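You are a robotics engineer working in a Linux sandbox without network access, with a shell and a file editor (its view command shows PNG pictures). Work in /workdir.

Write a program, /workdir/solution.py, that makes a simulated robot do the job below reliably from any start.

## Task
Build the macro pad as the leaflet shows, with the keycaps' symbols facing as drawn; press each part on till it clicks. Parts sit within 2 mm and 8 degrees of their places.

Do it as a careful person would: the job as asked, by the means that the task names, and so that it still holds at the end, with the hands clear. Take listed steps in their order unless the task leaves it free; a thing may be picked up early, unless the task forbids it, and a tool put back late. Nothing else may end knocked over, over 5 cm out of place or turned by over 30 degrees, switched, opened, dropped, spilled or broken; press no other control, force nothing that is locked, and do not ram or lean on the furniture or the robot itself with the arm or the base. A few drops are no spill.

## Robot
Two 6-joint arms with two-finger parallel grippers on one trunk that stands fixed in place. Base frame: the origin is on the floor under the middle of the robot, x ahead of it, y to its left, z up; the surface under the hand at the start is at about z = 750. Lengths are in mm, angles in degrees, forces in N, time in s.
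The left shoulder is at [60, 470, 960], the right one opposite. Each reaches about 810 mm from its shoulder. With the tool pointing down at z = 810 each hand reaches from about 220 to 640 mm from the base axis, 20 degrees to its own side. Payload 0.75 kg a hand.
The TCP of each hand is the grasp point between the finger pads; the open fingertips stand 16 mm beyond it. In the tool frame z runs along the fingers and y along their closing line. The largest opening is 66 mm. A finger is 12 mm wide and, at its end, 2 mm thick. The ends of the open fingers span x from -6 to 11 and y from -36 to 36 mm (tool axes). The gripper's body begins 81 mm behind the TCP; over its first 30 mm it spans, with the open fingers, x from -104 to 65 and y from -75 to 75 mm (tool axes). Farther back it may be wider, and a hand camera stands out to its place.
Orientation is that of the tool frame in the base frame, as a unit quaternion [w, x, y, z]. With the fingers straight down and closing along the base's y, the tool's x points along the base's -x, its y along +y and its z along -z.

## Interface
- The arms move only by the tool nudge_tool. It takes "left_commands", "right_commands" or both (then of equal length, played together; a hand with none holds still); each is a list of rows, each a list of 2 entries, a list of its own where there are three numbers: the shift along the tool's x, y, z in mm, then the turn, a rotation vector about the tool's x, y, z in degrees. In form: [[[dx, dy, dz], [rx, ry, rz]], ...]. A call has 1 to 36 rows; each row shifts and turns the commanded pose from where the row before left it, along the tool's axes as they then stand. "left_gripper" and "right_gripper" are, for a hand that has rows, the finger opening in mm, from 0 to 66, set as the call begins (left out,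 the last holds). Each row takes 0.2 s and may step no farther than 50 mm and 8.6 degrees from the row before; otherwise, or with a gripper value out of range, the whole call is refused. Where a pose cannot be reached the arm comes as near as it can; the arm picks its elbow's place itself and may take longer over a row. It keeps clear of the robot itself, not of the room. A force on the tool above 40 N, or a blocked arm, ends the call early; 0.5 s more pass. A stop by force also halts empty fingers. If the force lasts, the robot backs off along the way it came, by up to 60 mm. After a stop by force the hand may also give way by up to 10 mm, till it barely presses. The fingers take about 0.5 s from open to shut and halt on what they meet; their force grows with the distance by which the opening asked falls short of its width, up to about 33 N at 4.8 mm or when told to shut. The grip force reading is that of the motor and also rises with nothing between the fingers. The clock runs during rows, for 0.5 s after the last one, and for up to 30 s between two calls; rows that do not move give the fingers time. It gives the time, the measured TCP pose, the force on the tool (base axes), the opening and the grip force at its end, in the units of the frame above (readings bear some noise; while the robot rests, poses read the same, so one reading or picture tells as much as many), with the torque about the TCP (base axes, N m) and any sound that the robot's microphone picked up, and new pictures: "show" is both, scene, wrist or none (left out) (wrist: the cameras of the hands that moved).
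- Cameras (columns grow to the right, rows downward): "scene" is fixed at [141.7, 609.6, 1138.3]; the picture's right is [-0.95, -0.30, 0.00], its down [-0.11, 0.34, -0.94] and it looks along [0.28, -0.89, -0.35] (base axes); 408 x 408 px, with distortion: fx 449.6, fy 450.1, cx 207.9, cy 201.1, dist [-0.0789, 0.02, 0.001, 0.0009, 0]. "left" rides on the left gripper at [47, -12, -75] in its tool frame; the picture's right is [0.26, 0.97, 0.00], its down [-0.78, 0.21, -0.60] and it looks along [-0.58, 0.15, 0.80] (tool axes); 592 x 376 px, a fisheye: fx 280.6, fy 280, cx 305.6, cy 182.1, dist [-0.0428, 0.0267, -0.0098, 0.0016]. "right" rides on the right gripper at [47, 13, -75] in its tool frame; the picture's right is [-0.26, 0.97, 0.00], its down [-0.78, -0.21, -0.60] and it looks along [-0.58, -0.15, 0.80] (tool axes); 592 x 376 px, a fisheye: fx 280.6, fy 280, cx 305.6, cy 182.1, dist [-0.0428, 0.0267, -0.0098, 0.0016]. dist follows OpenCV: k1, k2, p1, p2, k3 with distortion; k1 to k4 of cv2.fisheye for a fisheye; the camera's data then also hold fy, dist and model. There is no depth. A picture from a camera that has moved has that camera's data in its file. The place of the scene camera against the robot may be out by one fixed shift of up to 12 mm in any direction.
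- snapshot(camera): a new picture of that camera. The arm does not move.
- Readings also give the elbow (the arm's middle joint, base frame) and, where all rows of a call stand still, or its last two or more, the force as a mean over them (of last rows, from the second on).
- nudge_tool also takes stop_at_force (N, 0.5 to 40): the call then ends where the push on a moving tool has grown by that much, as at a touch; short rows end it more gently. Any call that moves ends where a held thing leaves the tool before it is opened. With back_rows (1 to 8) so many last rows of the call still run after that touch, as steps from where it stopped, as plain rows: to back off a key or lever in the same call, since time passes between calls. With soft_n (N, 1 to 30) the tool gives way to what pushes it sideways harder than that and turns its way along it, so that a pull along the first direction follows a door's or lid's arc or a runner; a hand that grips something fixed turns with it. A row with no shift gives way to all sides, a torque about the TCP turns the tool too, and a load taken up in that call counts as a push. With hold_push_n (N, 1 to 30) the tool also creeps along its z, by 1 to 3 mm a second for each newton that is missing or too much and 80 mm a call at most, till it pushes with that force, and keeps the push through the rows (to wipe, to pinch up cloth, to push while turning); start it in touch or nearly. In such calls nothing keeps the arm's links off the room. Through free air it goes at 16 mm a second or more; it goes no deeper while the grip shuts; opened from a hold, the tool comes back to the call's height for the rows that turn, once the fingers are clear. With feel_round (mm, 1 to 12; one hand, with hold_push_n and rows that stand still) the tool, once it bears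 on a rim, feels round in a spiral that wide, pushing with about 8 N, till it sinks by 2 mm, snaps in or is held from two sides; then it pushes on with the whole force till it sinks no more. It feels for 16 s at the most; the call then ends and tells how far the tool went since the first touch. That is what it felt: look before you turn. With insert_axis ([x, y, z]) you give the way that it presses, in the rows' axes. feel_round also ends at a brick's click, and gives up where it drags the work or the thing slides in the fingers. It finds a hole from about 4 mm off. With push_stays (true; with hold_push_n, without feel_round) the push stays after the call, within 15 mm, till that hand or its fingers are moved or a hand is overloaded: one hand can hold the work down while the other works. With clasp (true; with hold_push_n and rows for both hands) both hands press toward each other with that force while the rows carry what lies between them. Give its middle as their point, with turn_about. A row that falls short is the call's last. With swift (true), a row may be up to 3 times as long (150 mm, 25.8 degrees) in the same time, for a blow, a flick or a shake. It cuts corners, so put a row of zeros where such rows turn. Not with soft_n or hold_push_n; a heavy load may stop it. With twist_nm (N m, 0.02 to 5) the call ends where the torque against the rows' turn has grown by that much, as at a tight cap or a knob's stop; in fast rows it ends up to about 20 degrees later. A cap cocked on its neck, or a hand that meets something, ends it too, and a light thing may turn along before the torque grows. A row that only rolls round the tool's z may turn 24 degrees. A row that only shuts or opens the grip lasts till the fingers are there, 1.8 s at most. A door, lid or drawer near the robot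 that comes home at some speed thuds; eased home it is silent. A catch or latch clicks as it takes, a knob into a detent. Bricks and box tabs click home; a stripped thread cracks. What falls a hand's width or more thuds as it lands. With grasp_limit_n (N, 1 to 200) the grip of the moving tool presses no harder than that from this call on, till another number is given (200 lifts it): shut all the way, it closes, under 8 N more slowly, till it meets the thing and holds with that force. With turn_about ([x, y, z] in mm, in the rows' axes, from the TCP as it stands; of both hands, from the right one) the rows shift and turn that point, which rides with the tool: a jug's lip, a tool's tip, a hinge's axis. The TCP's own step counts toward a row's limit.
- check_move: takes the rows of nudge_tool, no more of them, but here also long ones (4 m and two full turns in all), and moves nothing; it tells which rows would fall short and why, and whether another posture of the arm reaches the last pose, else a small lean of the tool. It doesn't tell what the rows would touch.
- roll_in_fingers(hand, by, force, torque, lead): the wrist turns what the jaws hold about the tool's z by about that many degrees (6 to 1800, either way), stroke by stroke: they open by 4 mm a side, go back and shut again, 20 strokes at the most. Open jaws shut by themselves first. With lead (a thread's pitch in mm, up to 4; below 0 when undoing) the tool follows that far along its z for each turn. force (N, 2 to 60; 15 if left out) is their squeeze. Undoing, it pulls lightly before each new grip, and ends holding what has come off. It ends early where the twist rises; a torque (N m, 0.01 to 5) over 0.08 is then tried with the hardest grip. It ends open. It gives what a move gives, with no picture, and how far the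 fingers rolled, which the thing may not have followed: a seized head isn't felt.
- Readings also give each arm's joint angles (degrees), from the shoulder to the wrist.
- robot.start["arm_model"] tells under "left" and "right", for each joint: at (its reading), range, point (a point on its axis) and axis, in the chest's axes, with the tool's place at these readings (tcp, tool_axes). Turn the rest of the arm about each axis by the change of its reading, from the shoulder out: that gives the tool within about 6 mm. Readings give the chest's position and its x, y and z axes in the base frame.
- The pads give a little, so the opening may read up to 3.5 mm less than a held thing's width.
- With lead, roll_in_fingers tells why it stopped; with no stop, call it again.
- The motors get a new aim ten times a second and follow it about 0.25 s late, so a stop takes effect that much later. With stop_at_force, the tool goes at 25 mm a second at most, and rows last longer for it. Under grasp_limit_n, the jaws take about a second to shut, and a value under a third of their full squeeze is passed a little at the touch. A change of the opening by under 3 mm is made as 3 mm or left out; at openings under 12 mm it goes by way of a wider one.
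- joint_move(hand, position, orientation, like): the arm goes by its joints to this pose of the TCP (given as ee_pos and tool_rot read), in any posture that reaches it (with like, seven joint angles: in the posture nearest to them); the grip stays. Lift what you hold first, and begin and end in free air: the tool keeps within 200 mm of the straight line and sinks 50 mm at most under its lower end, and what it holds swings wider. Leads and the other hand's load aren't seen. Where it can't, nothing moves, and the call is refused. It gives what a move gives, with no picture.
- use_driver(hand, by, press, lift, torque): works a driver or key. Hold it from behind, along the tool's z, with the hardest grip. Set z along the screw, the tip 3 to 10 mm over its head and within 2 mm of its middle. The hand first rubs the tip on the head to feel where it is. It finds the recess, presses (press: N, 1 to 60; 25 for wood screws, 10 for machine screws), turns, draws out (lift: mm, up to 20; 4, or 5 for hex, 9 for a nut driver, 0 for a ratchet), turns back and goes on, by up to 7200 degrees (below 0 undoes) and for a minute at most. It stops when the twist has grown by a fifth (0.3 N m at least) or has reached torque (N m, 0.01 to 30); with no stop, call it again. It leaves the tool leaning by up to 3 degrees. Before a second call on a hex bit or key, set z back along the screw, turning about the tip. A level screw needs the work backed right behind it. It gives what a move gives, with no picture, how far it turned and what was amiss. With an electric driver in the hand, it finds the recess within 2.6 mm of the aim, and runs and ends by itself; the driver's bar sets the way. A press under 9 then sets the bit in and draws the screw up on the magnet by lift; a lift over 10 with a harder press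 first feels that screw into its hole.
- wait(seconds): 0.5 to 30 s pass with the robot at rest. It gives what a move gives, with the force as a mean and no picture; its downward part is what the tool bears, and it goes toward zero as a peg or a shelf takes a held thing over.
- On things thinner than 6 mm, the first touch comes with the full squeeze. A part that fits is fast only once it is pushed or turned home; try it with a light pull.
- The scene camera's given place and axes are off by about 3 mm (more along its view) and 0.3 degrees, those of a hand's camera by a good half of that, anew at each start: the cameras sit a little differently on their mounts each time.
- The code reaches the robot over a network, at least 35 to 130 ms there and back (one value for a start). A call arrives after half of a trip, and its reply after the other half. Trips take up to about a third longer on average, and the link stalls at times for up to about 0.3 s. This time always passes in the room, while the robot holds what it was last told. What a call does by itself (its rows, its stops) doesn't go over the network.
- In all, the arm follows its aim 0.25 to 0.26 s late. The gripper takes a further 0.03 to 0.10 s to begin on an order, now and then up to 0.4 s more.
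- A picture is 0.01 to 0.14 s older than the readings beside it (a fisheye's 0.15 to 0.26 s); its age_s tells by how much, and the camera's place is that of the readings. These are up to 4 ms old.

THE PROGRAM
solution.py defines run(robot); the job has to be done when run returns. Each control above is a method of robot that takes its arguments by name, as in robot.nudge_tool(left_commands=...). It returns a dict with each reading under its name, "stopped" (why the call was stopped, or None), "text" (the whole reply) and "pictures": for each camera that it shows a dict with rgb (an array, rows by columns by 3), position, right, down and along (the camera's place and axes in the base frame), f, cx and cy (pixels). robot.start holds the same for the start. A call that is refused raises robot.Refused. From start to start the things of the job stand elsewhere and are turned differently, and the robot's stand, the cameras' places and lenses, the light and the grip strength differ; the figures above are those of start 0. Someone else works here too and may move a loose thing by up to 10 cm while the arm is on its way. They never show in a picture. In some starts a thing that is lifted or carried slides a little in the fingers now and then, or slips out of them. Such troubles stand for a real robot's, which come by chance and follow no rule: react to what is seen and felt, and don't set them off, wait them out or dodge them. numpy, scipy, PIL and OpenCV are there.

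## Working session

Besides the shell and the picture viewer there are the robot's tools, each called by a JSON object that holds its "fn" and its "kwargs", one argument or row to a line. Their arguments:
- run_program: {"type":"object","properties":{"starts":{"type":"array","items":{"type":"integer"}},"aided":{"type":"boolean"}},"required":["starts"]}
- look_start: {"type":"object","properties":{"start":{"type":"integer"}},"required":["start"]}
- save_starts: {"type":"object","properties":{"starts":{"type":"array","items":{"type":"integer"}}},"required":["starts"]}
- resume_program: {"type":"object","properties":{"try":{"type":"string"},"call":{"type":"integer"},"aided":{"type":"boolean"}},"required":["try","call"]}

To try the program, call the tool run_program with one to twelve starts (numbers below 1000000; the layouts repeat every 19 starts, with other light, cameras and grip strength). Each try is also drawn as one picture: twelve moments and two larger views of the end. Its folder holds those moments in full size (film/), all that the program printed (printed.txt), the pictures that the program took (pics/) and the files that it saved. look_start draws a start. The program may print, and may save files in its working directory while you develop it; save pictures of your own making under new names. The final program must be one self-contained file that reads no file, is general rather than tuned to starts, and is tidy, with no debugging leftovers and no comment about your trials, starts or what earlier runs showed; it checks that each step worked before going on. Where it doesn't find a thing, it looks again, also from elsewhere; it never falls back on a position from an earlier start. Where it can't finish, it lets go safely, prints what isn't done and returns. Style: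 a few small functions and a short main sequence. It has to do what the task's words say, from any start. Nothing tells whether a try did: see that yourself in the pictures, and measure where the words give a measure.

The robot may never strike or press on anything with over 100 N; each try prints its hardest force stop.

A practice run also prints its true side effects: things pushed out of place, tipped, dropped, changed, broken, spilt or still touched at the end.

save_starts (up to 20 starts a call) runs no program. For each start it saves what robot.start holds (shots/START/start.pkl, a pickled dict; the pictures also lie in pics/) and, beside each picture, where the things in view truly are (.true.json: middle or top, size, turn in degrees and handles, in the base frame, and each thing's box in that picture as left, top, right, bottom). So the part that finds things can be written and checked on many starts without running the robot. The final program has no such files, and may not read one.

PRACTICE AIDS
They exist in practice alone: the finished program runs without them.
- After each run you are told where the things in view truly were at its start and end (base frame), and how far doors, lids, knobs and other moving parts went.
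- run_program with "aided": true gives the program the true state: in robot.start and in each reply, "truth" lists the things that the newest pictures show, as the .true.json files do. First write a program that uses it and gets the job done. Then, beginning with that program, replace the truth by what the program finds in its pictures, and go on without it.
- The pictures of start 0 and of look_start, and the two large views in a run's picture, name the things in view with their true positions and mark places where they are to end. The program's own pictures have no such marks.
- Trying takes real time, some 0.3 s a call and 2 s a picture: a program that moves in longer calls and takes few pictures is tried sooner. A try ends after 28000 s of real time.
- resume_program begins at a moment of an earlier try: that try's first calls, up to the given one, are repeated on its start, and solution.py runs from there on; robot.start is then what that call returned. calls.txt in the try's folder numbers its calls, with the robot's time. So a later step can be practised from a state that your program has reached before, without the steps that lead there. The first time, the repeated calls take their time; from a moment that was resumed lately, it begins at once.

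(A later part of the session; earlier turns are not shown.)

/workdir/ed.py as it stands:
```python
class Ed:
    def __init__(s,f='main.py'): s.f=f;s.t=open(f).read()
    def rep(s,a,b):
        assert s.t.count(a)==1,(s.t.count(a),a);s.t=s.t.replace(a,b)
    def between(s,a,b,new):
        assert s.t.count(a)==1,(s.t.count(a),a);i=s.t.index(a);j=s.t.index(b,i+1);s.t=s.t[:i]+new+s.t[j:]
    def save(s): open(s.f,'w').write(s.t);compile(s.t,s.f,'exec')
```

View /workdir/v/m.png

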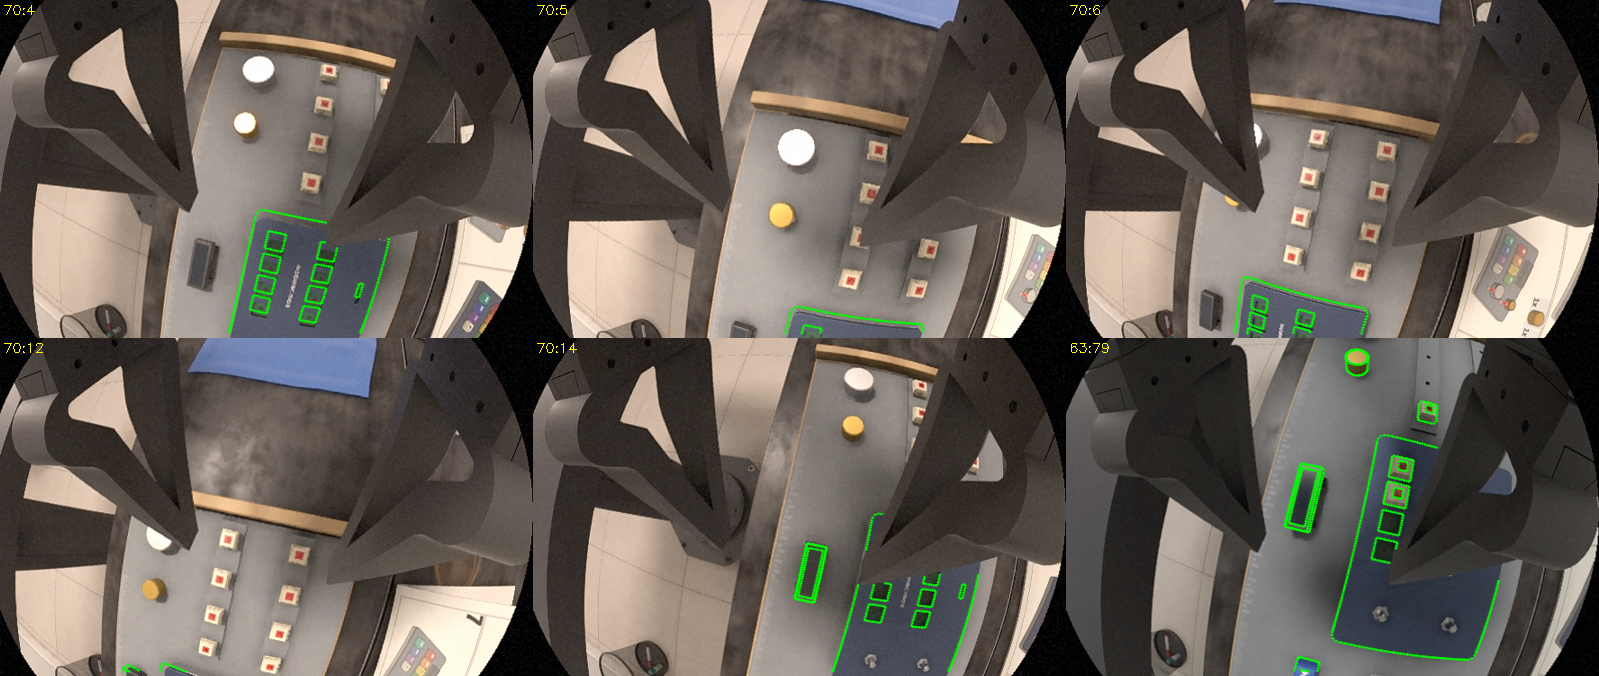

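```bash
cd /workdir && wc -l main.py dev.py drop.py ed.py && sed -n 1,420p main.py
```

```text
 1464 main.py
  108 dev.py
   29 drop.py
    7 ed.py
 1608 total
"""Builds the macro pad: switches, keycaps, display and knobs, in the leaflet's order.

Everything is found with the hand cameras, first by colour and then by fitting its edges.
The same edge fit tells how far a hand truly is from its reading. Poses are 4 x 4 matrices in
the base frame; lengths are in mm and angles in degrees.
"""
import itertools
from dataclasses import dataclass

import cv2
import numpy as np
from numpy.linalg import inv, norm
from scipy.spatial import ConvexHull
from scipy.spatial.transform import Rotation


class Trouble(Exception):
    """A step did not work."""


# ---------------------------------------------------------------------------------- geometry

UP = np.array([0., 0, 1])
DOWN = np.diag([-1., 1, -1])


def rot(vector):
    return cv2.Rodrigues(np.radians(np.asarray(vector, float)))[0]


def pose(place=(0, 0, 0), axes=np.eye(3)):
    M = np.eye(4)
    M[:3, :3], M[:3, 3] = axes, place
    return M


def twist(six):
    return pose(six[:3], rot(six[3:]))


def apply(M, points):
    return np.asarray(points, float) @ M[:3, :3].T + M[:3, 3]


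def shifted(M, by):
    return pose(M[:3, 3] + by, M[:3, :3])


def gap(A, B=np.eye(4)):
    """The shift and the turn that take pose B to pose A."""
    turn = Rotation.from_matrix(A[:3, :3] @ B[:3, :3].T).as_rotvec(degrees=True)
    return np.r_[A[:3, 3] - B[:3, 3], turn]


def distance(A, B):
    return norm(gap(A, B) * [1, 1, 1, 2, 2, 2])


def nudged(M, six):
    return pose(M[:3, 3] + six[:3], rot(six[3:]) @ M[:3, :3])


def yaw_of(M):
    return np.degrees(np.arctan2(M[1, 0], M[0, 0]))


def tilt_of(M):
    return np.degrees(np.arccos(np.clip(M[2, 2], -1, 1)))


def upright(place, yaw):
    return pose(place, rot(yaw * UP))


def wrapped(angle, period=360):
    return (angle + period / 2) % period - period / 2


def box(length, width, z, corner=0., at=(0, 0)):
    """The outline of a level rectangle, with rounded corners if asked."""
    points = []
    for k, signs in enumerate([(1, 1), (-1, 1), (-1, -1), (1, -1)]):
        centre = at + np.multiply(signs, [length / 2 - corner, width / 2 - corner])
        for t in np.radians(90 * k + np.linspace(0, 90, 4 if corner else 1)):
            points.append([*(centre + corner * np.array([np.cos(t), np.sin(t)])), z])
    return np.array(points)


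def circle(diameter, z, count=24):
    t = np.arange(count) * 2 * np.pi / count
    return np.c_[diameter / 2 * np.cos(t), diameter / 2 * np.sin(t), np.full(count, z)]


def prism(outline, height):
    return np.vstack([outline, outline + height * UP])


def sides(*outlines):
    return [pair for o in outlines for pair in zip(o, np.roll(o, -1, 0))]


# ------------------------------------------------------------------------------------ models

class Shape:
    """A convex body with some sharp lines on it."""

    def __init__(self, solid, lines=(), silhouette=True):
        self.solid, self.silhouette = np.vstack(solid), silhouette
        self.lines = np.reshape(lines, (-1, 2, 3))
        hull = ConvexHull(self.solid)
        self.planes, self.area = np.unique(hull.equations.round(4), axis=0), hull.area
        self.middle, self.size = (self.solid.max(0) + self.solid.min(0)) / 2, np.ptp(self.solid, axis=0)
        self.radius = norm(self.solid - self.middle, axis=1).max()

    def edges(self, eye):
        """The segments that show as edges from the eye."""
        if not self.silhouette:
            return self.lines
        rays, ahead = self.solid - eye, self.middle - eye
        across = np.cross(ahead, [1, .1, .01])
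        flat = np.c_[rays @ across, rays @ np.cross(ahead, across) / norm(ahead)]
        flat *= 1000 / (rays @ ahead)[:, None]
        rim = cv2.convexHull(flat.astype(np.float32), returnPoints=False).ravel()
        return np.vstack([self.lines[~self.hides(eye, self.lines.mean(1), -.3)], sides(self.solid[rim])])

    def hides(self, eye, points, margin):
        outside = self.planes[:, :3] @ eye + self.planes[:, 3] - margin
        slope = (points - eye) @ self.planes[:, :3].T
        crossing = -outside / np.where(np.abs(slope) < 1e-9, 1e-9, slope)
        enter = np.where(slope < 0, crossing, 0).max(1).clip(0)
        return enter < np.where(slope >= 0, crossing, 1).min(1).clip(None, 1)


@dataclass(eq=False)
class Kind:
    """How a thing looks and, for a part, how it is held and fitted. Its origin is at its foot."""
    name: str
    shape: Shape
    colour: tuple = ()      # hue, saturation and brightness, against the grey mat
    patches: tuple = ()     # where it has that colour
    contrast: float = .1    # how much they stand out at the least
    yaws: tuple = (0,)      # the turns to try in a search
    symmetry: float = 90    # the turn after which it is the same again; 0 if it is round
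    rest: float = 0         # height of the foot over the mat while it lies ready
    grip: float = 0         # height of the fingertips over the foot
    width: float = 0        # the opening that holds it
    top: float = 0          # its height
    seat: float = 0         # height of the foot over the pad's top when it is home
    hover: float = 0        # height over that from which it is pressed on
    pieces: tuple = ()      # its bodies and flat marks from the foot up, each with its colour
    tilts: tuple = ()       # how it may come to lie after a fall, turned about its y; the least first

    @property
    def corners(self):
        return np.vstack([points for points, _ in self.pieces])


@dataclass(eq=False)
class Thing:
    kind: Kind
    at: np.ndarray
    margin: float = .7

    @property
    def place(self):
        return self.at[:3, 3]

    @property
    def middle(self):
        return apply(self.at, self.kind.shape.middle)

    def aside(self, places):
        """How far these places lie outside its outline."""
        shape = self.kind.shape
        return (np.abs(apply(inv(self.at), places) - shape.middle) - shape.size / 2)[..., :2].max(-1)

    def clearance(self, points):
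        points = apply(inv(self.at), points)
        return np.min([np.maximum(p.min(0) - points, points - p.max(0)).max(1) for p, _ in self.kind.pieces], axis=0)


def moved(things, move):
    return [Thing(t.kind, move @ t.at) for t in things]


def carry(things, move):
    for thing in things:
        thing.at = move @ thing.at


WHITE, BLACK, CREAM, RED = (30, .02, 2.1), (30, .05, .45), (38, .2, 1.6), (5, .68, 1.2)
GOLD, SILVER = (39, .68, 1.5), (28, .03, 1.9)


def keycap(name, colour, ink, symmetry, *symbol):
    solid = [box(17.8, 17.8, 0, 2.2), box(17.2, 17.2, 4.8, 2.2), box(14.5, 14.5, 11.7, 2.2)]
    marks = [np.c_[np.array(s)[:, :2], np.full(len(s), 11.7)] for s in symbol]
    underside = [box(15, 15, 0), circle(7, 0, 12)]
    pieces = [(np.vstack(solid), (*colour[:2], .8 * colour[2]))] + [(mark, ink) for mark in marks]
    return Kind(name + ' keycap', Shape(solid, sides(*marks, *underside)), colour, [box(16, 16, 9)],
                yaws=(0, 30, -30), symmetry=symmetry, grip=2.5, width=16.8, top=11.7, seat=6, hover=7,
                pieces=pieces, tilts=(0, 103, 180))


def arrows(way):
    return [[(3.7, way * y), (-3.7, way * y), (0, way * (y - 4.17))] for y in (4.17, 0)]


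def knob(name, colour, metal, diameter):
    foot, top, hole = circle(diameter, 0, 32), circle(diameter, 15.7, 32), circle(6.5, 0, 16)
    return Kind(name + ' knob', Shape([foot, top], sides(top, hole)), colour, [top],
                symmetry=0, grip=4, width=diameter - .4, top=15.7, seat=2.2, hover=14,
                pieces=[(hole, BLACK), (np.vstack([foot, top]), metal)], tilts=(0, 90, 180))


PAD_HEIGHT = 17.8
HOLES = [(x, 23.5 + 19.05 * (k - 1.5)) for x in (6, -37) for k in range(4)]
SLOT = (42, 23.5)
SHAFTS = [(22, -47), (-29, -47)]
RAIL_Y, RAIL_WIDTH = 244, 12
RAILS = [box(230, RAIL_WIDTH, 13.5, at=(0, y)) for y in (RAIL_Y, -RAIL_Y)]
PLUS = [p for x, y in [(1, 1), (-1, 1), (-1, -1), (1, -1)]
        for p in [(3.5 * x, .84 * y), (.84 * x, .84 * y), (.84 * x, 3.5 * y)][::x * y]]

BOARD = Kind('board', Shape([box(230, 500, -2), box(230, 500, -8)],
                            sides(*RAILS) + sides(box(230, 470, -2))[1::2], False),
             (33, .45, 1.8), RAILS, .04, range(-30, 31, 5),
             pieces=[(prism(box(230, 500, 0), -8), None)] + [(prism(rail, -13.5), None) for rail in RAILS])
PAD = Kind('pad', Shape([box(114, 150, -1.5, 5.7), box(114, 150, -15, 5.7)],
                        sides(box(114, 150, 0, 5.7), box(3.8, 13.1, 0, at=SLOT),
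                              *[box(14.45, 14.45, 0, at=h) for h in HOLES]), False),
           (223, .38, .75), [box(114, 150, 0)], .1, range(-40, 41, 10), rest=PAD_HEIGHT,
           pieces=[(prism(box(114, 150, 0), -PAD_HEIGHT), None)] + [(prism(box(8, 8, 0, at=s), 14), None) for s in SHAFTS])
HOUSING = np.vstack([box(12.6, 12.6, 3.3), box(15.4, 15.4, 7.9), box(15.4, 15.4, 9.3), box(11.75, 11.75, 14.6)])
SWITCH = Kind('switch', Shape([HOUSING], sides(box(6.4, 6.4, 14.6))),
              (5, .68, 1.5), [box(6.4, 6.4, 15)], yaws=(0, 30, -30),
              rest=1, grip=10.4, width=13.2, top=18, seat=-7.9, hover=7.5,
              pieces=[(prism(circle(3.6, 0), 3.3), CREAM), (HOUSING, CREAM),
                      (box(6.4, 6.4, 14.6), RED), (prism(circle(4, 14.6), 3.4), RED)],
              tilts=(32, 0, 60, 73, 105, 118, 138, 180))
KEYCAPS = [  # in the order of HOLES: the back row, then the front row, each from the right
    keycap('green', (114, .54, 1.2), WHITE, 360, [(3.3, 2.64), (-3.3, 2.64), (0, -4.23)]),
    keycap('yellow', (45, .74, 2.2), (43, .58, .6), 180, *[box(6.1, 1.84, 0, at=(0, y)) for y in (1.75, -1.75)]),
    keycap('orange', (23, .77, 2.1), WHITE, 90, box(6.06, 6.06, 0)),
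    keycap('red', (2, .75, 1.6), WHITE, 90, circle(6.64, 0, 16)),
    keycap('white', (29, .1, 2.2), BLACK, 90, PLUS),
    keycap('purple', (276, .51, 1.4), WHITE, 180, box(2.15, 7.54, 0)),
    keycap('blue', (227, .58, 1.6), WHITE, 360, *arrows(1)),
    keycap('teal', (173, .58, 1.4), WHITE, 360, *arrows(-1))]
CASE = prism(box(15.8, 46, 6.3), 10)
DISPLAY = Kind('display', Shape([CASE], sides(box(11.6, 39.8, 16.3), box(16, 46, 16.3))),
               (218, .08, .45), [box(14.8, 45, 16.3)], yaws=range(-90, 90, 15),
               symmetry=180, grip=10, width=16.1, top=16.3, seat=-6.3, hover=9,
               pieces=[(prism(box(2.5, 11, 0), 6.3), GOLD), (CASE, BLACK)], tilts=(0, 40, 90, 180))
KNOBS = [knob('small', (39, .68, 1.9), GOLD, 19.2), knob('large', (28, .04, 2.3), SILVER, 29.2)]
STEPS = ([(SWITCH, hole) for hole in HOLES[3::-1] + HOLES[:3:-1]] + list(zip(KEYCAPS, HOLES))
         + [(DISPLAY, SLOT)] + list(zip(KNOBS, SHAFTS)))

# A shut finger in the tool frame: its blade, its knuckle, and the edges that the camera sees.
TIP = np.array([-1.35, 0, 16.3])
BLADE = np.array([TIP, [8, 0, 16.4], [-1.35, 3, 16.3], [8, 3, 16.6],
                  [-27, 7, -56], [-27, 30, -56], [19, 5, -38], [19.3, 25.5, -38]])
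KNUCKLE = np.array([[x, y, z] for y in (4.5, 40) for x, z in
                    [(-27, -80), (-27, -56), (19, -36), (28, -42), (33, -54), (30, -80)]])
FINGER_LINES = np.array([[[-24.93, 6.41, -49.7], [-1.35, -.1, 16.3]], [[-1.35, -.1, 16.3], [8, 0, 16.4]],
                         [[8.07, 3, 16.6], [18.1, 23.08, -32.3]]])
FINGERS = [(way, Kind('finger', Shape([body * [1, way, 1]]))) for way in (1, -1) for body in (BLADE, KNUCKLE)]
PALM = np.array([[x, y, -81] for x in np.linspace(-104, 65, 13) for y in (-75, -55, -38, -20, 0, 20, 38, 55, 75)
                 if abs(x) < 40 or abs(y) < 25])
WRIST = np.array([0, 0, -200])


def hand_points(opening):
    """Points on the outside of the fingers and the gripper's body."""
    blade = [BLADE[:4] + share * (BLADE[[4, 6, 5, 7]] - BLADE[:4]) for share in (0, .06, .12, .2, .3, .45, .7, 1)]
    finger = np.vstack(blade + [KNUCKLE]) + [0, opening / 2, 0]
    return np.vstack([finger, finger * [1, -1, 1], PALM, WRIST + [0, 0, -40]])


# ------------------------------------------------------------------------------------ vision

NEAR, WIDE = (8, 5, 3, 2), (24, 16, 10, 7, 5, 3, 2)     # how far edges are sought, round by round, px
LEVEL = (3, 3, .01, .01, .01, 6)                        # the freedom of a thing that lies level
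GOOD, FAIR, POOR = .8, .55, .3                          # shares of a model's edges that are found


def guesses(*offsets):
    """No offset, then each of these either way."""
    return [np.zeros(6)] + [way * np.array(o, float) for o in offsets for way in (1, -1)]


class View:
    """One picture of a hand camera, with the camera's pose and what the hand hides of it."""

    def __init__(self, picture, at, blockers=()):
        self.rgb, self.at, self.blockers = picture['rgb'].astype(np.float32) + 1, at, list(blockers)
        self.focal = np.array([picture['f'], picture['fy']])
        self.centre = np.array([picture['cx'], picture['cy']])
        self.bend = [*picture['dist'][::-1], 1]
        light, tint = np.sqrt(self.rgb + 3).mean(2, keepdims=True), np.log(self.rgb + 30)
        self.tones = cv2.GaussianBlur(16 * light + 250 * (tint - tint.mean(2, keepdims=True)), (0, 0), .7)

    def project(self, points):
        p = apply(inv(self.at), points)
        radius = np.hypot(p[..., :1], p[..., 1:2]) + 1e-9
        angle = np.arctan2(radius, p[..., 2:])
        return self.centre + self.focal * p[..., :2] * angle * np.polyval(self.bend, angle ** 2) / radius

    def shows(self, points, covers):
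        """Which points are in the picture and behind none of the covers."""
        uv, eye = self.project(points), self.at[:3, 3]
        shown = (uv > 4).all(1) & (uv < np.array(self.rgb.shape[1::-1]) - 5).all(1)
        shown &= norm(uv - self.centre, axis=1) < 270
        rays = (points - eye) / norm(points - eye, axis=1, keepdims=True)
        for cover in covers if shown.any() else ():
            shape = cover.kind.shape
            middle = apply(cover.at, shape.middle) - eye
            near = shown & (middle @ middle - (rays @ middle) ** 2 < (shape.radius + 2) ** 2)
            if near.any():
                into = inv(cover.at)
                shown[near] = ~shape.hides(apply(into, eye), apply(into, points[near]), cover.margin)
        return shown

    def samples(self, things, covers):
        """Points along the visible edges of the things, and the edges' directions there."""
        found = [np.zeros((0, 6))]
        for thing in things:
            edges = apply(thing.at, thing.kind.shape.edges(apply(inv(thing.at), self.at[:3, 3])))
            pixels = norm(np.diff(self.project(edges), axis=1)[:, 0], axis=1)
            counts = np.maximum(pixels // 2.5, pixels > 1.2).clip(0, 150).astype(int)
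            which = np.repeat(np.arange(len(edges)), counts)
            share = (np.arange(len(which)) - (counts.cumsum() - counts)[which] + .5) / counts[which]
            along = edges[which, 1] - edges[which, 0]
            points = edges[which, 0] + along * share[:, None]
            shown = self.shows(points, [t for t in things + covers if t is not thing])
            found.append(np.c_[points, along / norm(along, axis=1, keepdims=True)][shown])
        return np.hsplit(np.vstack(found), 2)

    def seek(self, uv, normals, reach):
        """How far along each normal the nearest clear edge lies, and how clear it is."""
        steps = np.arange(-reach - 1.5, reach + 1.6, .5)
        line = uv[:, None] + steps[:, None] * normals[:, None]
        aside = normals[:, None, ::-1] * [1, -1]
        profile = sum(cv2.remap(self.tones, (line + k * aside).astype(np.float32), None, cv2.INTER_LINEAR)
                      for k in (-1, 0, 1)) / 3
        slope, steps = norm(profile[:, 2:] - profile[:, :-2], axis=2), steps[2:-2]
        peak = (slope[:, 1:-1] >= slope[:, :-2]) & (slope[:, 1:-1] > slope[:, 2:])
        score = peak * slope[:, 1:-1].clip(0, 25) ** .7 * np.exp(-.5 * (steps / (.6 * reach)) ** 2)
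        rows, best = np.arange(len(uv)), score.argmax(1)
        a, b, c = (slope[rows, best + k] for k in range(3))
        offset = steps[best] + np.clip(.25 * (a - c) / np.minimum(a - 2 * b + c, -1e-6), -.5, .5)
        return offset, (peak[rows, best] & (b > 3)) * np.minimum(b / 12, 1)

    def align(self, things, covers, frame, freedom, reaches=NEAR, start=np.zeros(6), least=20):
        """Moves the things as one onto their edges in the picture. Freedom is how far they may well be
        off, along and about the frame's axes. Gives the share of edges that match, and the move."""
        def move(x):
            return frame @ twist(x) @ inv(frame)

        def miss(x):
            return ((self.project(apply(move(x), points)) - uv) * normals).sum(1) - offset

        x, prior = start, np.diag(1 / np.square(freedom))
        for reach in reaches:
            points, along = self.samples(moved(things, move(x)), covers)
            if len(points) < least:
                return 0, np.eye(4)
            uv = self.project(points)
            normals = (self.project(points + .1 * along) - uv)[:, ::-1] * [1, -1]
            normals /= norm(normals, axis=1, keepdims=True) + 1e-9
            offset, clarity = self.seek(uv, normals, reach)
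            points = apply(inv(move(x)), points)
            rest = miss(x)
            J = np.transpose([(miss(x + .01 * e) - rest) / .01 for e in np.eye(6)])
            for _ in range(4):
                weight = clarity ** 2 / (1 + (4 * rest / reach) ** 2) / (.5 + reach / 5) ** 2
                step = -np.linalg.solve(J.T @ (J * weight[:, None]) + prior, J.T @ (weight * rest) + prior @ x)
                x, rest = x + step, rest + J @ step
        allowed = np.maximum(.7, 100 / norm(points - self.at[:3, 3], axis=1))
        return np.mean((np.abs(rest) < allowed) & (clarity > 0)), move(x)

    def fit(self, things, covers, frame, freedom, starts):
        """Aligns from one start after the other, and then from afar, till the match is good."""
        best = 0, np.eye(4)
        for reaches, start in [(NEAR, s) for s in starts] + [(WIDE, starts[0])]:
            result = self.align(things, covers, frame, freedom, reaches, start)
            best = result if result[0] > best[0] + .08 else best
            if best[0] > GOOD:
                break
        return best

    def grey(self, board=None, covers=(), near=None):
        """The colour of the mat, near a place if given; while that is not found, of the picture's middle tones."""
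        if board:
            points = apply(board.at, np.mgrid[-100:101:8, -230:231:8, 0:1].reshape(3, -1).T)
            points = points[self.shows(points, self.blockers + list(covers))]
            if near is not None:
                points = points[np.argsort(norm(points - near, axis=1))[:60]]
            if len(points) > 30:
                return np.median(self.rgb[tuple(self.project(points).round().astype(int).T[::-1])], axis=0)
        pixels = self.rgb[::4, ::4].reshape(-1, 3)
        low, high = np.percentile(pixels.sum(1), [55, 85])
        return np.median(pixels[(pixels.sum(1) >= low) & (pixels.sum(1) <= high)], axis=0)

    def colour_map(self, kind, centre, board, cell, half):
        """A level grid of places for the kind's foot, and how much its colour shows over each."""
        places = centre + cell * np.mgrid[-half:half, -half:half, 0:1].transpose(1, 2, 3, 0)[:, :, 0]
        uv = self.project(places + kind.patches[0][0, 2] * UP)
        flat = cv2.remap(self.rgb / self.grey(board), uv.astype(np.float32), None, cv2.INTER_LINEAR)
        return places, np.exp(-.5 * unlike(cv2.cvtColor(flat + 1e-3, cv2.COLOR_RGB2HSV), kind.colour, .45))

    def candidates(self, kind, floor, board=None, cell=1.5):
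        """Things of this kind wherever a patch of its colour and size stands out, the likeliest first."""
        z = floor + kind.rest
        centre = np.r_[self.at[:2, 3] + self.at[:2, 2] * (self.at[2, 3] - z) / 2, z]
        places, alike = self.colour_map(kind, centre, board, cell, 200)
        found = []
        for yaw in kind.yaws:
            score = stands_out(alike, kind, yaw, cell)
            peaks = (score == cv2.dilate(score, np.ones((9, 9)))) & (score > kind.contrast)
```

```bash
cd /workdir && sed -n 420,800p main.py
```

```text
            peaks = (score == cv2.dilate(score, np.ones((9, 9)))) & (score > kind.contrast)
            found += [(s, upright(p, yaw)) for s, p in zip(score[peaks], places[peaks])]
        return [Thing(kind, at) for _, at in sorted(found, key=lambda f: -f[0])]

    def colour_offset(self, part, board, cell=.5):
        """The shift, in the part's axes, to where its colour shows best close by."""
        places, alike = self.colour_map(part.kind, part.place, board, cell, 50)
        score = stands_out(alike, part.kind, yaw_of(part.at), cell)
        score[norm(places - part.place, axis=2) > 12] = -1
        return np.r_[apply(inv(part.at), places.reshape(-1, 3)[score.argmax()]), 0, 0, 0]

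    def best_of(self, group, places, covers, freedom, needed):
        """The pose of a large thing that matches best, if enough of it is in the picture."""
        best = needed, None
        for at in places:
            trial = moved(group, at @ inv(group[0].at))
            match, move = self.align(trial, self.blockers + covers, at, freedom, WIDE, least=130)
            best = (match, move @ at) if match > best[0] else best
        return best[1]


def unlike(hsv, colour, shading):
    """How far each pixel is from a colour whose brightness varies with the shading."""
    h, s, v = colour
    return ((wrapped(hsv[..., 0] - h) * s / 6) ** 2 + ((hsv[..., 1] - s) / .16) ** 2
            + (np.log(hsv[..., 2] / v) / shading) ** 2)


def stands_out(alike, kind, yaw, cell):
    """For each place, the mean over the kind's patches less the mean over a band around them."""
    outlines = [(p @ rot(yaw * UP).T)[:, 1::-1] / cell for p in kind.patches]
    half = int(np.abs(outlines).max()) + 6
    inside = np.zeros((2 * half + 1,) * 2, np.uint8)
    cv2.fillPoly(inside, [(o + half).round().astype(np.int32) for o in outlines], 1)
    band = cv2.dilate(inside, np.ones((9, 9))) - cv2.dilate(inside, np.ones((3, 3)))
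    return cv2.filter2D(alike, -1, inside / inside.sum() - band / band.sum(), borderType=cv2.BORDER_CONSTANT)


class Search:
    """Looks in one picture for a part that may lie anyhow, by where its colours show."""
    BORDER = 200

    def __init__(self, view, kind, near, board, pad, others):
        self.view, self.kind, self.covers = view, kind, view.blockers + [pad] + others
        self.colours = list(dict.fromkeys(colour for _, colour in sorted(kind.pieces, key=lambda p: -np.ptp(p[0]))))
        hsv = cv2.cvtColor(cv2.GaussianBlur(view.rgb, (0, 0), .5) / view.grey(board, [pad], near), cv2.COLOR_RGB2HSV)
        light = np.log(hsv[..., 2])
        ground = np.minimum((hsv[..., 1] / .07) ** 2 + (light / np.where(light > 0, .2, .45)) ** 2,
                            unlike(hsv, PAD.colour, .35)).clip(0, 4)
        body, mark = (ground - unlike(hsv, colour, .6).clip(0, 7) for colour in self.colours)
        body[(view.rgb.max(2) > 248) & (kind in KNOBS)] = 4     # glare
        self.gains = np.dstack([body, 1.5 * mark - .5 * body, -body.clip(0)]).astype(np.float32) / 4
        for thing in others + view.blockers:
            outline = view.project(apply(thing.at, thing.kind.shape.solid)).round().astype(np.int32)
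            cv2.fillConvexPoly(self.gains, cv2.convexHull(outline), (0, 0, 0))
        self.gains = np.pad(self.gains, [[self.BORDER]] * 2 + [[0]])

    def sketch(self, at, corner, size):
        """Where a part at this pose would show its body, its marks, and a band round both."""
        labels = np.zeros((size, size), np.uint8)
        facing = apply(inv(at), self.view.at[:3, 3])[2] > self.kind.top / 2
        for points, colour in self.kind.pieces[::1 if facing else -1]:
            outline = (16 * (self.view.project(apply(at, points)) - corner)).astype(np.int32)
            outline = cv2.convexHull(outline) if np.ptp(points[:, 2]) else outline
            cv2.fillPoly(labels, [outline], 1 + self.colours.index(colour), shift=4)
        band = cv2.dilate(labels.clip(0, 1), np.ones((7, 7))) - cv2.dilate(labels.clip(0, 1), np.ones((3, 3)))
        return np.dstack([labels == 1, labels == 2, band]).astype(np.float32)

    def slide(self, at, reach):
        """The best score of a part that is shifted over the board from this pose, and its pose there."""
        middle = apply(at, self.kind.shape.middle)
        uv, scale = self.view.project(middle), self.view.focal[0] / norm(middle - self.view.at[:3, 3])
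        half, play = int(scale * (self.kind.shape.radius + 2)) + 4, int(scale * reach)
        x, y = (uv.round() - half - play + self.BORDER).astype(int)
        size = 2 * (half + play) + 1
        window = self.gains[max(y, 0):y + size, max(x, 0):x + size]
        if window.shape[:2] != (size, size):
            return 0, at
        scores = cv2.matchTemplate(window, self.sketch(at, uv.round() - half, 2 * half + 1), cv2.TM_CCORR)
        _, score, _, best = cv2.minMaxLoc(scores)
        pixels = self.view.project(middle + np.eye(3)[:2]) - uv
        shift = np.linalg.solve(pixels.T, np.subtract(best, play))
        return score / (scale ** 2 * self.kind.shape.area / 4), shifted(at, np.r_[shift, 0])

    def poses(self, place, floors):
        """The poses in which the part may rest near this place, with their scores, the best first."""
        return sorted((self.slide(resting(self.kind, rot(yaw * UP) @ rot([0, tilt, 0]), place, floor), 15)
                       for floor, tilt, yaw in itertools.product(floors, self.kind.tilts, range(0, 360, 20))),
                      key=lambda t: -t[0])

    def locate(self, place, floors):
        """The part near this place, in the pose that suits its colours and edges best, and that score."""
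        found = []
        for _, at in self.poses(place, floors)[:24]:
            part = Thing(self.kind, at)
            match, move = self.view.align([part], self.covers, pose(part.middle), (3, 3, .7, 6, 6, 8))
            found.append(((2 * self.slide(move @ at, 0)[0] + match) / 3, Thing(self.kind, move @ at)))
        return max(found, key=lambda f: f[0])

    def spots(self, board, pad, cell=2):
        """Places on and beside the board where a patch of the part's colour and size stands out, the best first."""
        grid = np.mgrid[-145:126:cell, -290:291:cell, 8:9].transpose(1, 2, 3, 0)[:, :, 0]
        places = apply(board.at, grid)
        places[pad.aside(places) < 0] += PAD_HEIGHT * UP
        uv = (self.view.project(places) + self.BORDER).astype(np.float32)
        alike = cv2.remap(self.gains[..., 0].clip(0), uv, None, cv2.INTER_LINEAR)
        alike *= self.view.shows(places.reshape(-1, 3), self.view.blockers).reshape(alike.shape)
        size = np.median(self.kind.shape.size) / cell
        score = cv2.GaussianBlur(alike, (0, 0), size / 4) - cv2.GaussianBlur(alike, (0, 0), size)
        score[(np.abs(grid[..., 0]) > 115) | (np.abs(grid[..., 1]) > RAIL_Y - 12)] /= 3
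        peaks = (score == cv2.dilate(score, np.ones((9, 9)))) & (score > .02)
        return places[peaks][np.argsort(-score[peaks])]


def resting(kind, axes, place, floor):
    """The pose of a part with these axes that has its middle over the place and touches the floor."""
    return pose(np.r_[(place - axes @ kind.shape.middle)[:2], floor - (kind.corners @ axes[2]).min()], axes)


# ------------------------------------------------------------------------------------- hands

TABLE = 750                 # about
EASY, FARTHEST = 575, 588   # level distance from shoulder to wrist
ARM, SHOULDER_HEIGHT = 606, 960
GENTLE, FIRM = 15, 200      # limits of the grip, N
FEEL, PRESS = 22, 33        # pushes, N
SAG = 1.5                   # how far the wrist gives under such a push
CLEAR = 90                  # height of the TCP over the mat at which a hand may travel
PUT_TILTS = (36, 30, 20, 10, 0, -10, -20, -30, -40)     # of the tool that sets a part down


class Hand:
    """One arm. It knows the pose it was told (aim) and how far it truly is from its reading (error)."""

    def __init__(self, robot, side):
        self.robot, self.side, self.reply = robot, side, robot.start
        self.way = 1 if side == 'left' else -1
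        self.shoulder = np.array([60, 470 * self.way])
        self.aim, self.error = self.read(), np.zeros(6)
        self.tracks = []                    # pairs of a true pose and its reading
        self.mount, self.mount_match = None, 0
        self.load, self.hold = None, None   # the part that it holds, and its pose in the tool frame
        self.lean, self.clicked = None, False

    def reading(self, name):
        return self.reply[f'{self.side}_{name}']

    def read(self):
        return pose(self.reading('ee_pos'), Rotation.from_quat(np.roll(self.reading('tool_rot'), -1)).as_matrix())

    def true(self):
        return nudged(self.read(), self.error)

    def as_read(self, tool):
        return pose(tool[:3, 3] - self.error[:3], rot(self.error[3:]).T @ tool[:3, :3])

    def slant(self, tilt=30, swing=0):
        """Tool axes with the jaws across the key rows, the wrist out to its side and the camera upright."""
        return rot(self.way * swing * UP) @ rot([-self.way * tilt, 0, 0]) @ rot(self.way * 90 * UP) @ DOWN

    def outward(self):
        way = self.read()[:2, 3] - self.shoulder
        return np.r_[way / norm(way), 0]

    def leans(self, kind):
        """The tool's axes, against the pad, with which it may fit a part of this kind."""
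        return [self.slant()] if kind.symmetry else [self.slant(32, swing) for swing in (0, 20)]

    def stretch(self, tool, shifts=0):
        return norm(apply(tool, WRIST)[:2] + shifts - self.shoulder, axis=-1)

    def drawn_in(self, tool, limit):
        """This pose, moved toward the shoulder if the arm would stretch beyond the limit."""
        inward = np.r_[self.shoulder - apply(tool, WRIST)[:2], 0]
        return shifted(tool, inward * max(1 - limit / norm(inward), 0))

    def roll(self, tool):
        """The angle of the arm's last joint in this pose, counted about the upward direction."""
        reach = apply(tool, WRIST) - [*self.shoulder, SHOULDER_HEIGHT]
        slope = np.tan(np.arccos(min(norm(reach) / ARM, 1)))
        hinge = np.cross(reach - slope * norm(reach) * UP, tool[:3, 2])
        return -np.degrees(np.arctan2(hinge @ tool[:3, 0], hinge @ tool[:3, 1]))

    def effort(self, tool):
        """A cost that grows steeply toward the ends of the arm's reach."""
        stretch = self.stretch(tool)
        return stretch / 10 + 5 * max(stretch - EASY + 5, 0) + 5 * max(abs(self.roll(tool)) - 155, 0)

    def reaches(self, tools, floor):
        """Whether the arm can travel to each of these poses in turn and go down to it."""
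        aim, way = self.aim, [nudged(self.aim, self.error)]
        for tool in tools:
            way += self.route(way[-1], tool, floor) + [tool]
        rows = self.rows([self.drawn_in(self.as_read(tool), ARM - 9) for tool in way])
        self.aim = aim
        return 'short' not in self.robot.check_move(**{self.side + '_commands': rows})['text']

    def rows(self, aims):
        """The rows that lead through these aims, rounded as the robot rounds them."""
        rows = []
        for aim in aims:
            step = gap(inv(self.aim) @ aim)
            step = np.r_[step[:3].round(1), step[3:].round(2) * (norm(step[3:]) > .05)]
            rows.append([step[:3].tolist(), step[3:].tolist()])
            self.aim = self.aim @ twist(step)
        return rows

    def path(self, goals, stride):
        aims = [self.aim]
        for goal in goals:
            start, way = aims[-1], gap(goal, aims[-1])
            way[3:] *= norm(way[3:]) > .8   # a small turn shakes the wrist more than it helps
            count = int(np.ceil(max(norm(way[:3]) / stride, norm(way[3:]) / 7, 1)))
            aims += [nudged(start, way * (k + 1) / count) for k in range(count)]
        return aims[1:]

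    def go(self, *tools, stride=30, opening=None):
        aims = [self.drawn_in(aim, ARM - 9) for aim in self.path(map(self.as_read, tools), stride)]
        self.follow(aims + aims[-1:], opening)

    def follow(self, aims, opening=None):
        for k in range(0, len(aims), 36):
            play({self: aims[k:k + 36]}, opening)

    def shift(self, by, stride=4):
        self.follow(self.path([shifted(self.aim, by)], stride))

    def grip(self, opening, force=FIRM):
        aim = self.aim
        if play({self: [aim] * 3}, opening, grasp_limit_n=force)['stopped']:   # as when the part jumps in the jaws
            self.follow(self.path([aim] * 3, 10))

    def beside(self, by):
        """The aim that lies this far from where the arm has got to."""
        return pose(self.read()[:3, 3] + by, self.aim[:3, :3])

    def relax(self):
        """Ends a push, after which the aim is not known, by aiming at where the arm is."""
        self.aim = self.read()
        self.take(self.robot.joint_move(hand=self.side, position=self.reading('ee_pos'),
                                        orientation=self.reading('tool_rot'), like=self.reading('joint angles')))

    def take(self, reply):
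        self.reply = reply
        self.clicked |= 'snap' in reply['text']
        if reply['stopped']:
            self.aim = self.read()

    def rise(self, to):
        """Takes up the slack of the joints and goes straight up till the TCP is truly about that high."""
        short = to - self.true()[2, 3]
        if short > 6:
            taut = self.beside(2.5 * self.outward() + 4.5 * UP)
            self.follow(self.path([taut, shifted(taut, 6 * UP), shifted(taut, short * UP)], 8))
        for _ in range(3):
            short = to - self.true()[2, 3]
            if short > 6:
                self.shift(short * UP, 8)

    def route(self, start, end, floor):
        """A way over everything on the board to a pose above the end. A large turn is made with
        the tool upright, and the way round that the last joint allows."""
        start, end = (shifted(M, max(floor + CLEAR - M[2, 3], 0) * UP) for M in (start, end))
        rolls = np.linspace(self.roll(start), self.roll(end), 4)
        if norm(gap(end, start)[3:]) < 50 and np.ptp(rolls) < 120:
            return [start, end]
        x, y, z = (start + end)[:3, 3] / 2
        middle = self.drawn_in(pose([max(x, 340), y, z], DOWN), EASY)
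        return [start] + [middle @ upright(0, self.roll(middle) - roll) for roll in rolls] + [end]

    def travel(self, tool, floor, opening=None):
        self.rise(floor + CLEAR - 10)
        if self.tracks:
            end = self.route(tool, tool, floor)[-1]
            self.error = gap(*min(self.tracks, key=lambda track: distance(track[0], end)))
        self.go(*self.route(nudged(self.aim, self.error), tool, floor), opening=opening)

    def park(self, floor):
        tool = pose([330, 340 * self.way, floor + 190], self.slant())
        if norm(gap(self.true(), tool)[:3]) > 50:
            self.travel(tool, floor)

    def within(self, miss, tolerance):
        """Whether a miss is small enough across the jaws, along them and in height."""
        across = self.aim[:3, 1]
        return (np.abs(miss @ np.transpose([across, np.cross(across, UP), UP])) < tolerance).all()

    def settle(self, point, goal, tolerance):
        """Brings a point of the tool to the goal in small steps, against the joints' friction.
        Where it bears on something just before, it takes that for the goal's height."""
        before = None
        for _ in range(22):
            over = max(apply(self.true(), point)[2] - goal[2], 0)
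            lag = (self.read() - self.aim)[:3, 3]
            bears = lag[2] > 11 + over / 3
            if bears and over > 8 or norm(lag[:2]) > 18:
                raise Trouble('something is in the way of the hand')
            if bears:
                self.error[2] -= over + 1
                self.shift(2 * self.outward() + 3 * UP)
            miss = goal - apply(self.true(), point)
            if self.within(miss, tolerance):
                break
            if miss[2] < -2.5 or norm(miss[:2]) > 4:
                step, before = miss * [.7, .7, .6], None
            else:
                change = 0 if before is None else miss - before
                step, before = np.clip(.5 * miss + .7 * change, -.6, .6), miss
            self.shift(step)

    def feel_in(self):
        """Goes down with what it holds, feels round with it till it sinks in, and pushes it on."""
        self.grip(0)
        if self.reading('opening') < 7:
            raise Trouble(f'the {self.load.kind.name} has slipped out')
        down = (-UP @ self.aim[:3, :3]).tolist()
        if not play({self: [self.aim] * 3}, hold_push_n=FEEL, feel_round=3, insert_axis=down)['stopped']:
            self.relax()

    def press(self):
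        """Pushes down harder and harder till something clicks. The soft arm would push outward too,
        so it aims inward and gives way to the force from the side."""
        for _ in range(14):
            force = np.array(self.reading('contact_force'))
            if self.clicked or force[2] > PRESS:
                break
            step = force * [.2, .2, 0] - 6 * (UP + .4 * self.outward())
            play({self: self.path([shifted(self.aim, step)], 4)}, stop_at_force=float(min(PRESS + 4 - force[2], 40)))
        self.relax()

    def photograph(self):
        picture = play({self: [self.aim]}, show='wrist')['pictures'][self.side]
        if self.mount_match < .9 and not self.load and self.reading('opening') > 20:
            self.calibrate(picture)
        tool, half = self.true(), self.reading('opening') / 2
        blockers = [Thing(finger, tool @ pose([0, way * half, 0]), .5) for way, finger in FINGERS]
        if self.load:
            blockers.append(Thing(self.load.kind, tool @ self.hold, 1.5))
        return View(picture, tool @ self.mount, blockers)

    def calibrate(self, picture):
        """Finds where the camera sits on the hand from where it sees the fingers."""
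        axes = Rotation.from_matrix(np.transpose([picture[k] for k in ('right', 'down', 'along')]))
        given = inv(self.read()) @ pose(picture['position'], axes.as_matrix())
        lines = FINGER_LINES + [0, self.reading('opening') / 2, 0]
        lines = np.vstack([lines, lines * [1, -1, 1]])
        jaws = Thing(Kind('jaws', Shape(lines, lines, False)), np.eye(4))
        match, move = View(picture, given).align([jaws], [], pose(given[:3, 3]), [1.5] * 3 + [.12] * 3, WIDE)
        if match >= self.mount_match:
            self.mount, self.mount_match = inv(move) @ given, match

    def correct(self, view, move):
        """Takes into account that the hand and its view are truly off by this move."""
        true = move @ self.true()
        self.error = gap(true, self.read())
        self.tracks = [t for t in self.tracks if distance(t[0], true) > 25] + [(true, self.read())]
        carry([view] + view.blockers, move)

    def check_hold(self, view):
        """Measures how the part lies between the fingers, and gives how well that matches."""
        kind, tool = self.load.kind, self.true()
        part = Thing(kind, tool @ self.hold)
        pinch = upright(apply(tool, TIP), yaw_of(tool[:, 1:]))
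        match, move = view.fit([part], view.blockers[:len(FINGERS)], pinch, (.4, 1.5, .4, 6, 4, 2),
                               guesses([0, 0, 0, 10, 0, 0], [0, 0, 0, 0, 10, 0], [0, 2.5, 0, 0, 0, 0], [0, 0, 4, 0, 0, 0]))
        if match > FAIR:
            self.hold = inv(tool) @ move @ part.at
        return match


def play(plans, opening=None, **options):
    """One call that takes each of these hands through its aims."""
    touching = options.keys() & {'hold_push_n', 'stop_at_force', 'grasp_limit_n'}
    for hand, aims in plans.items():
        options[hand.side + '_commands'] = hand.rows(aims)
        if opening is not None:
            options[hand.side + '_gripper'] = float(opening)
    reply = hand.robot.nudge_tool(**options)
    for hand in plans:
        hand.take(reply)
    if 'out of reach' in reply['text']:
```

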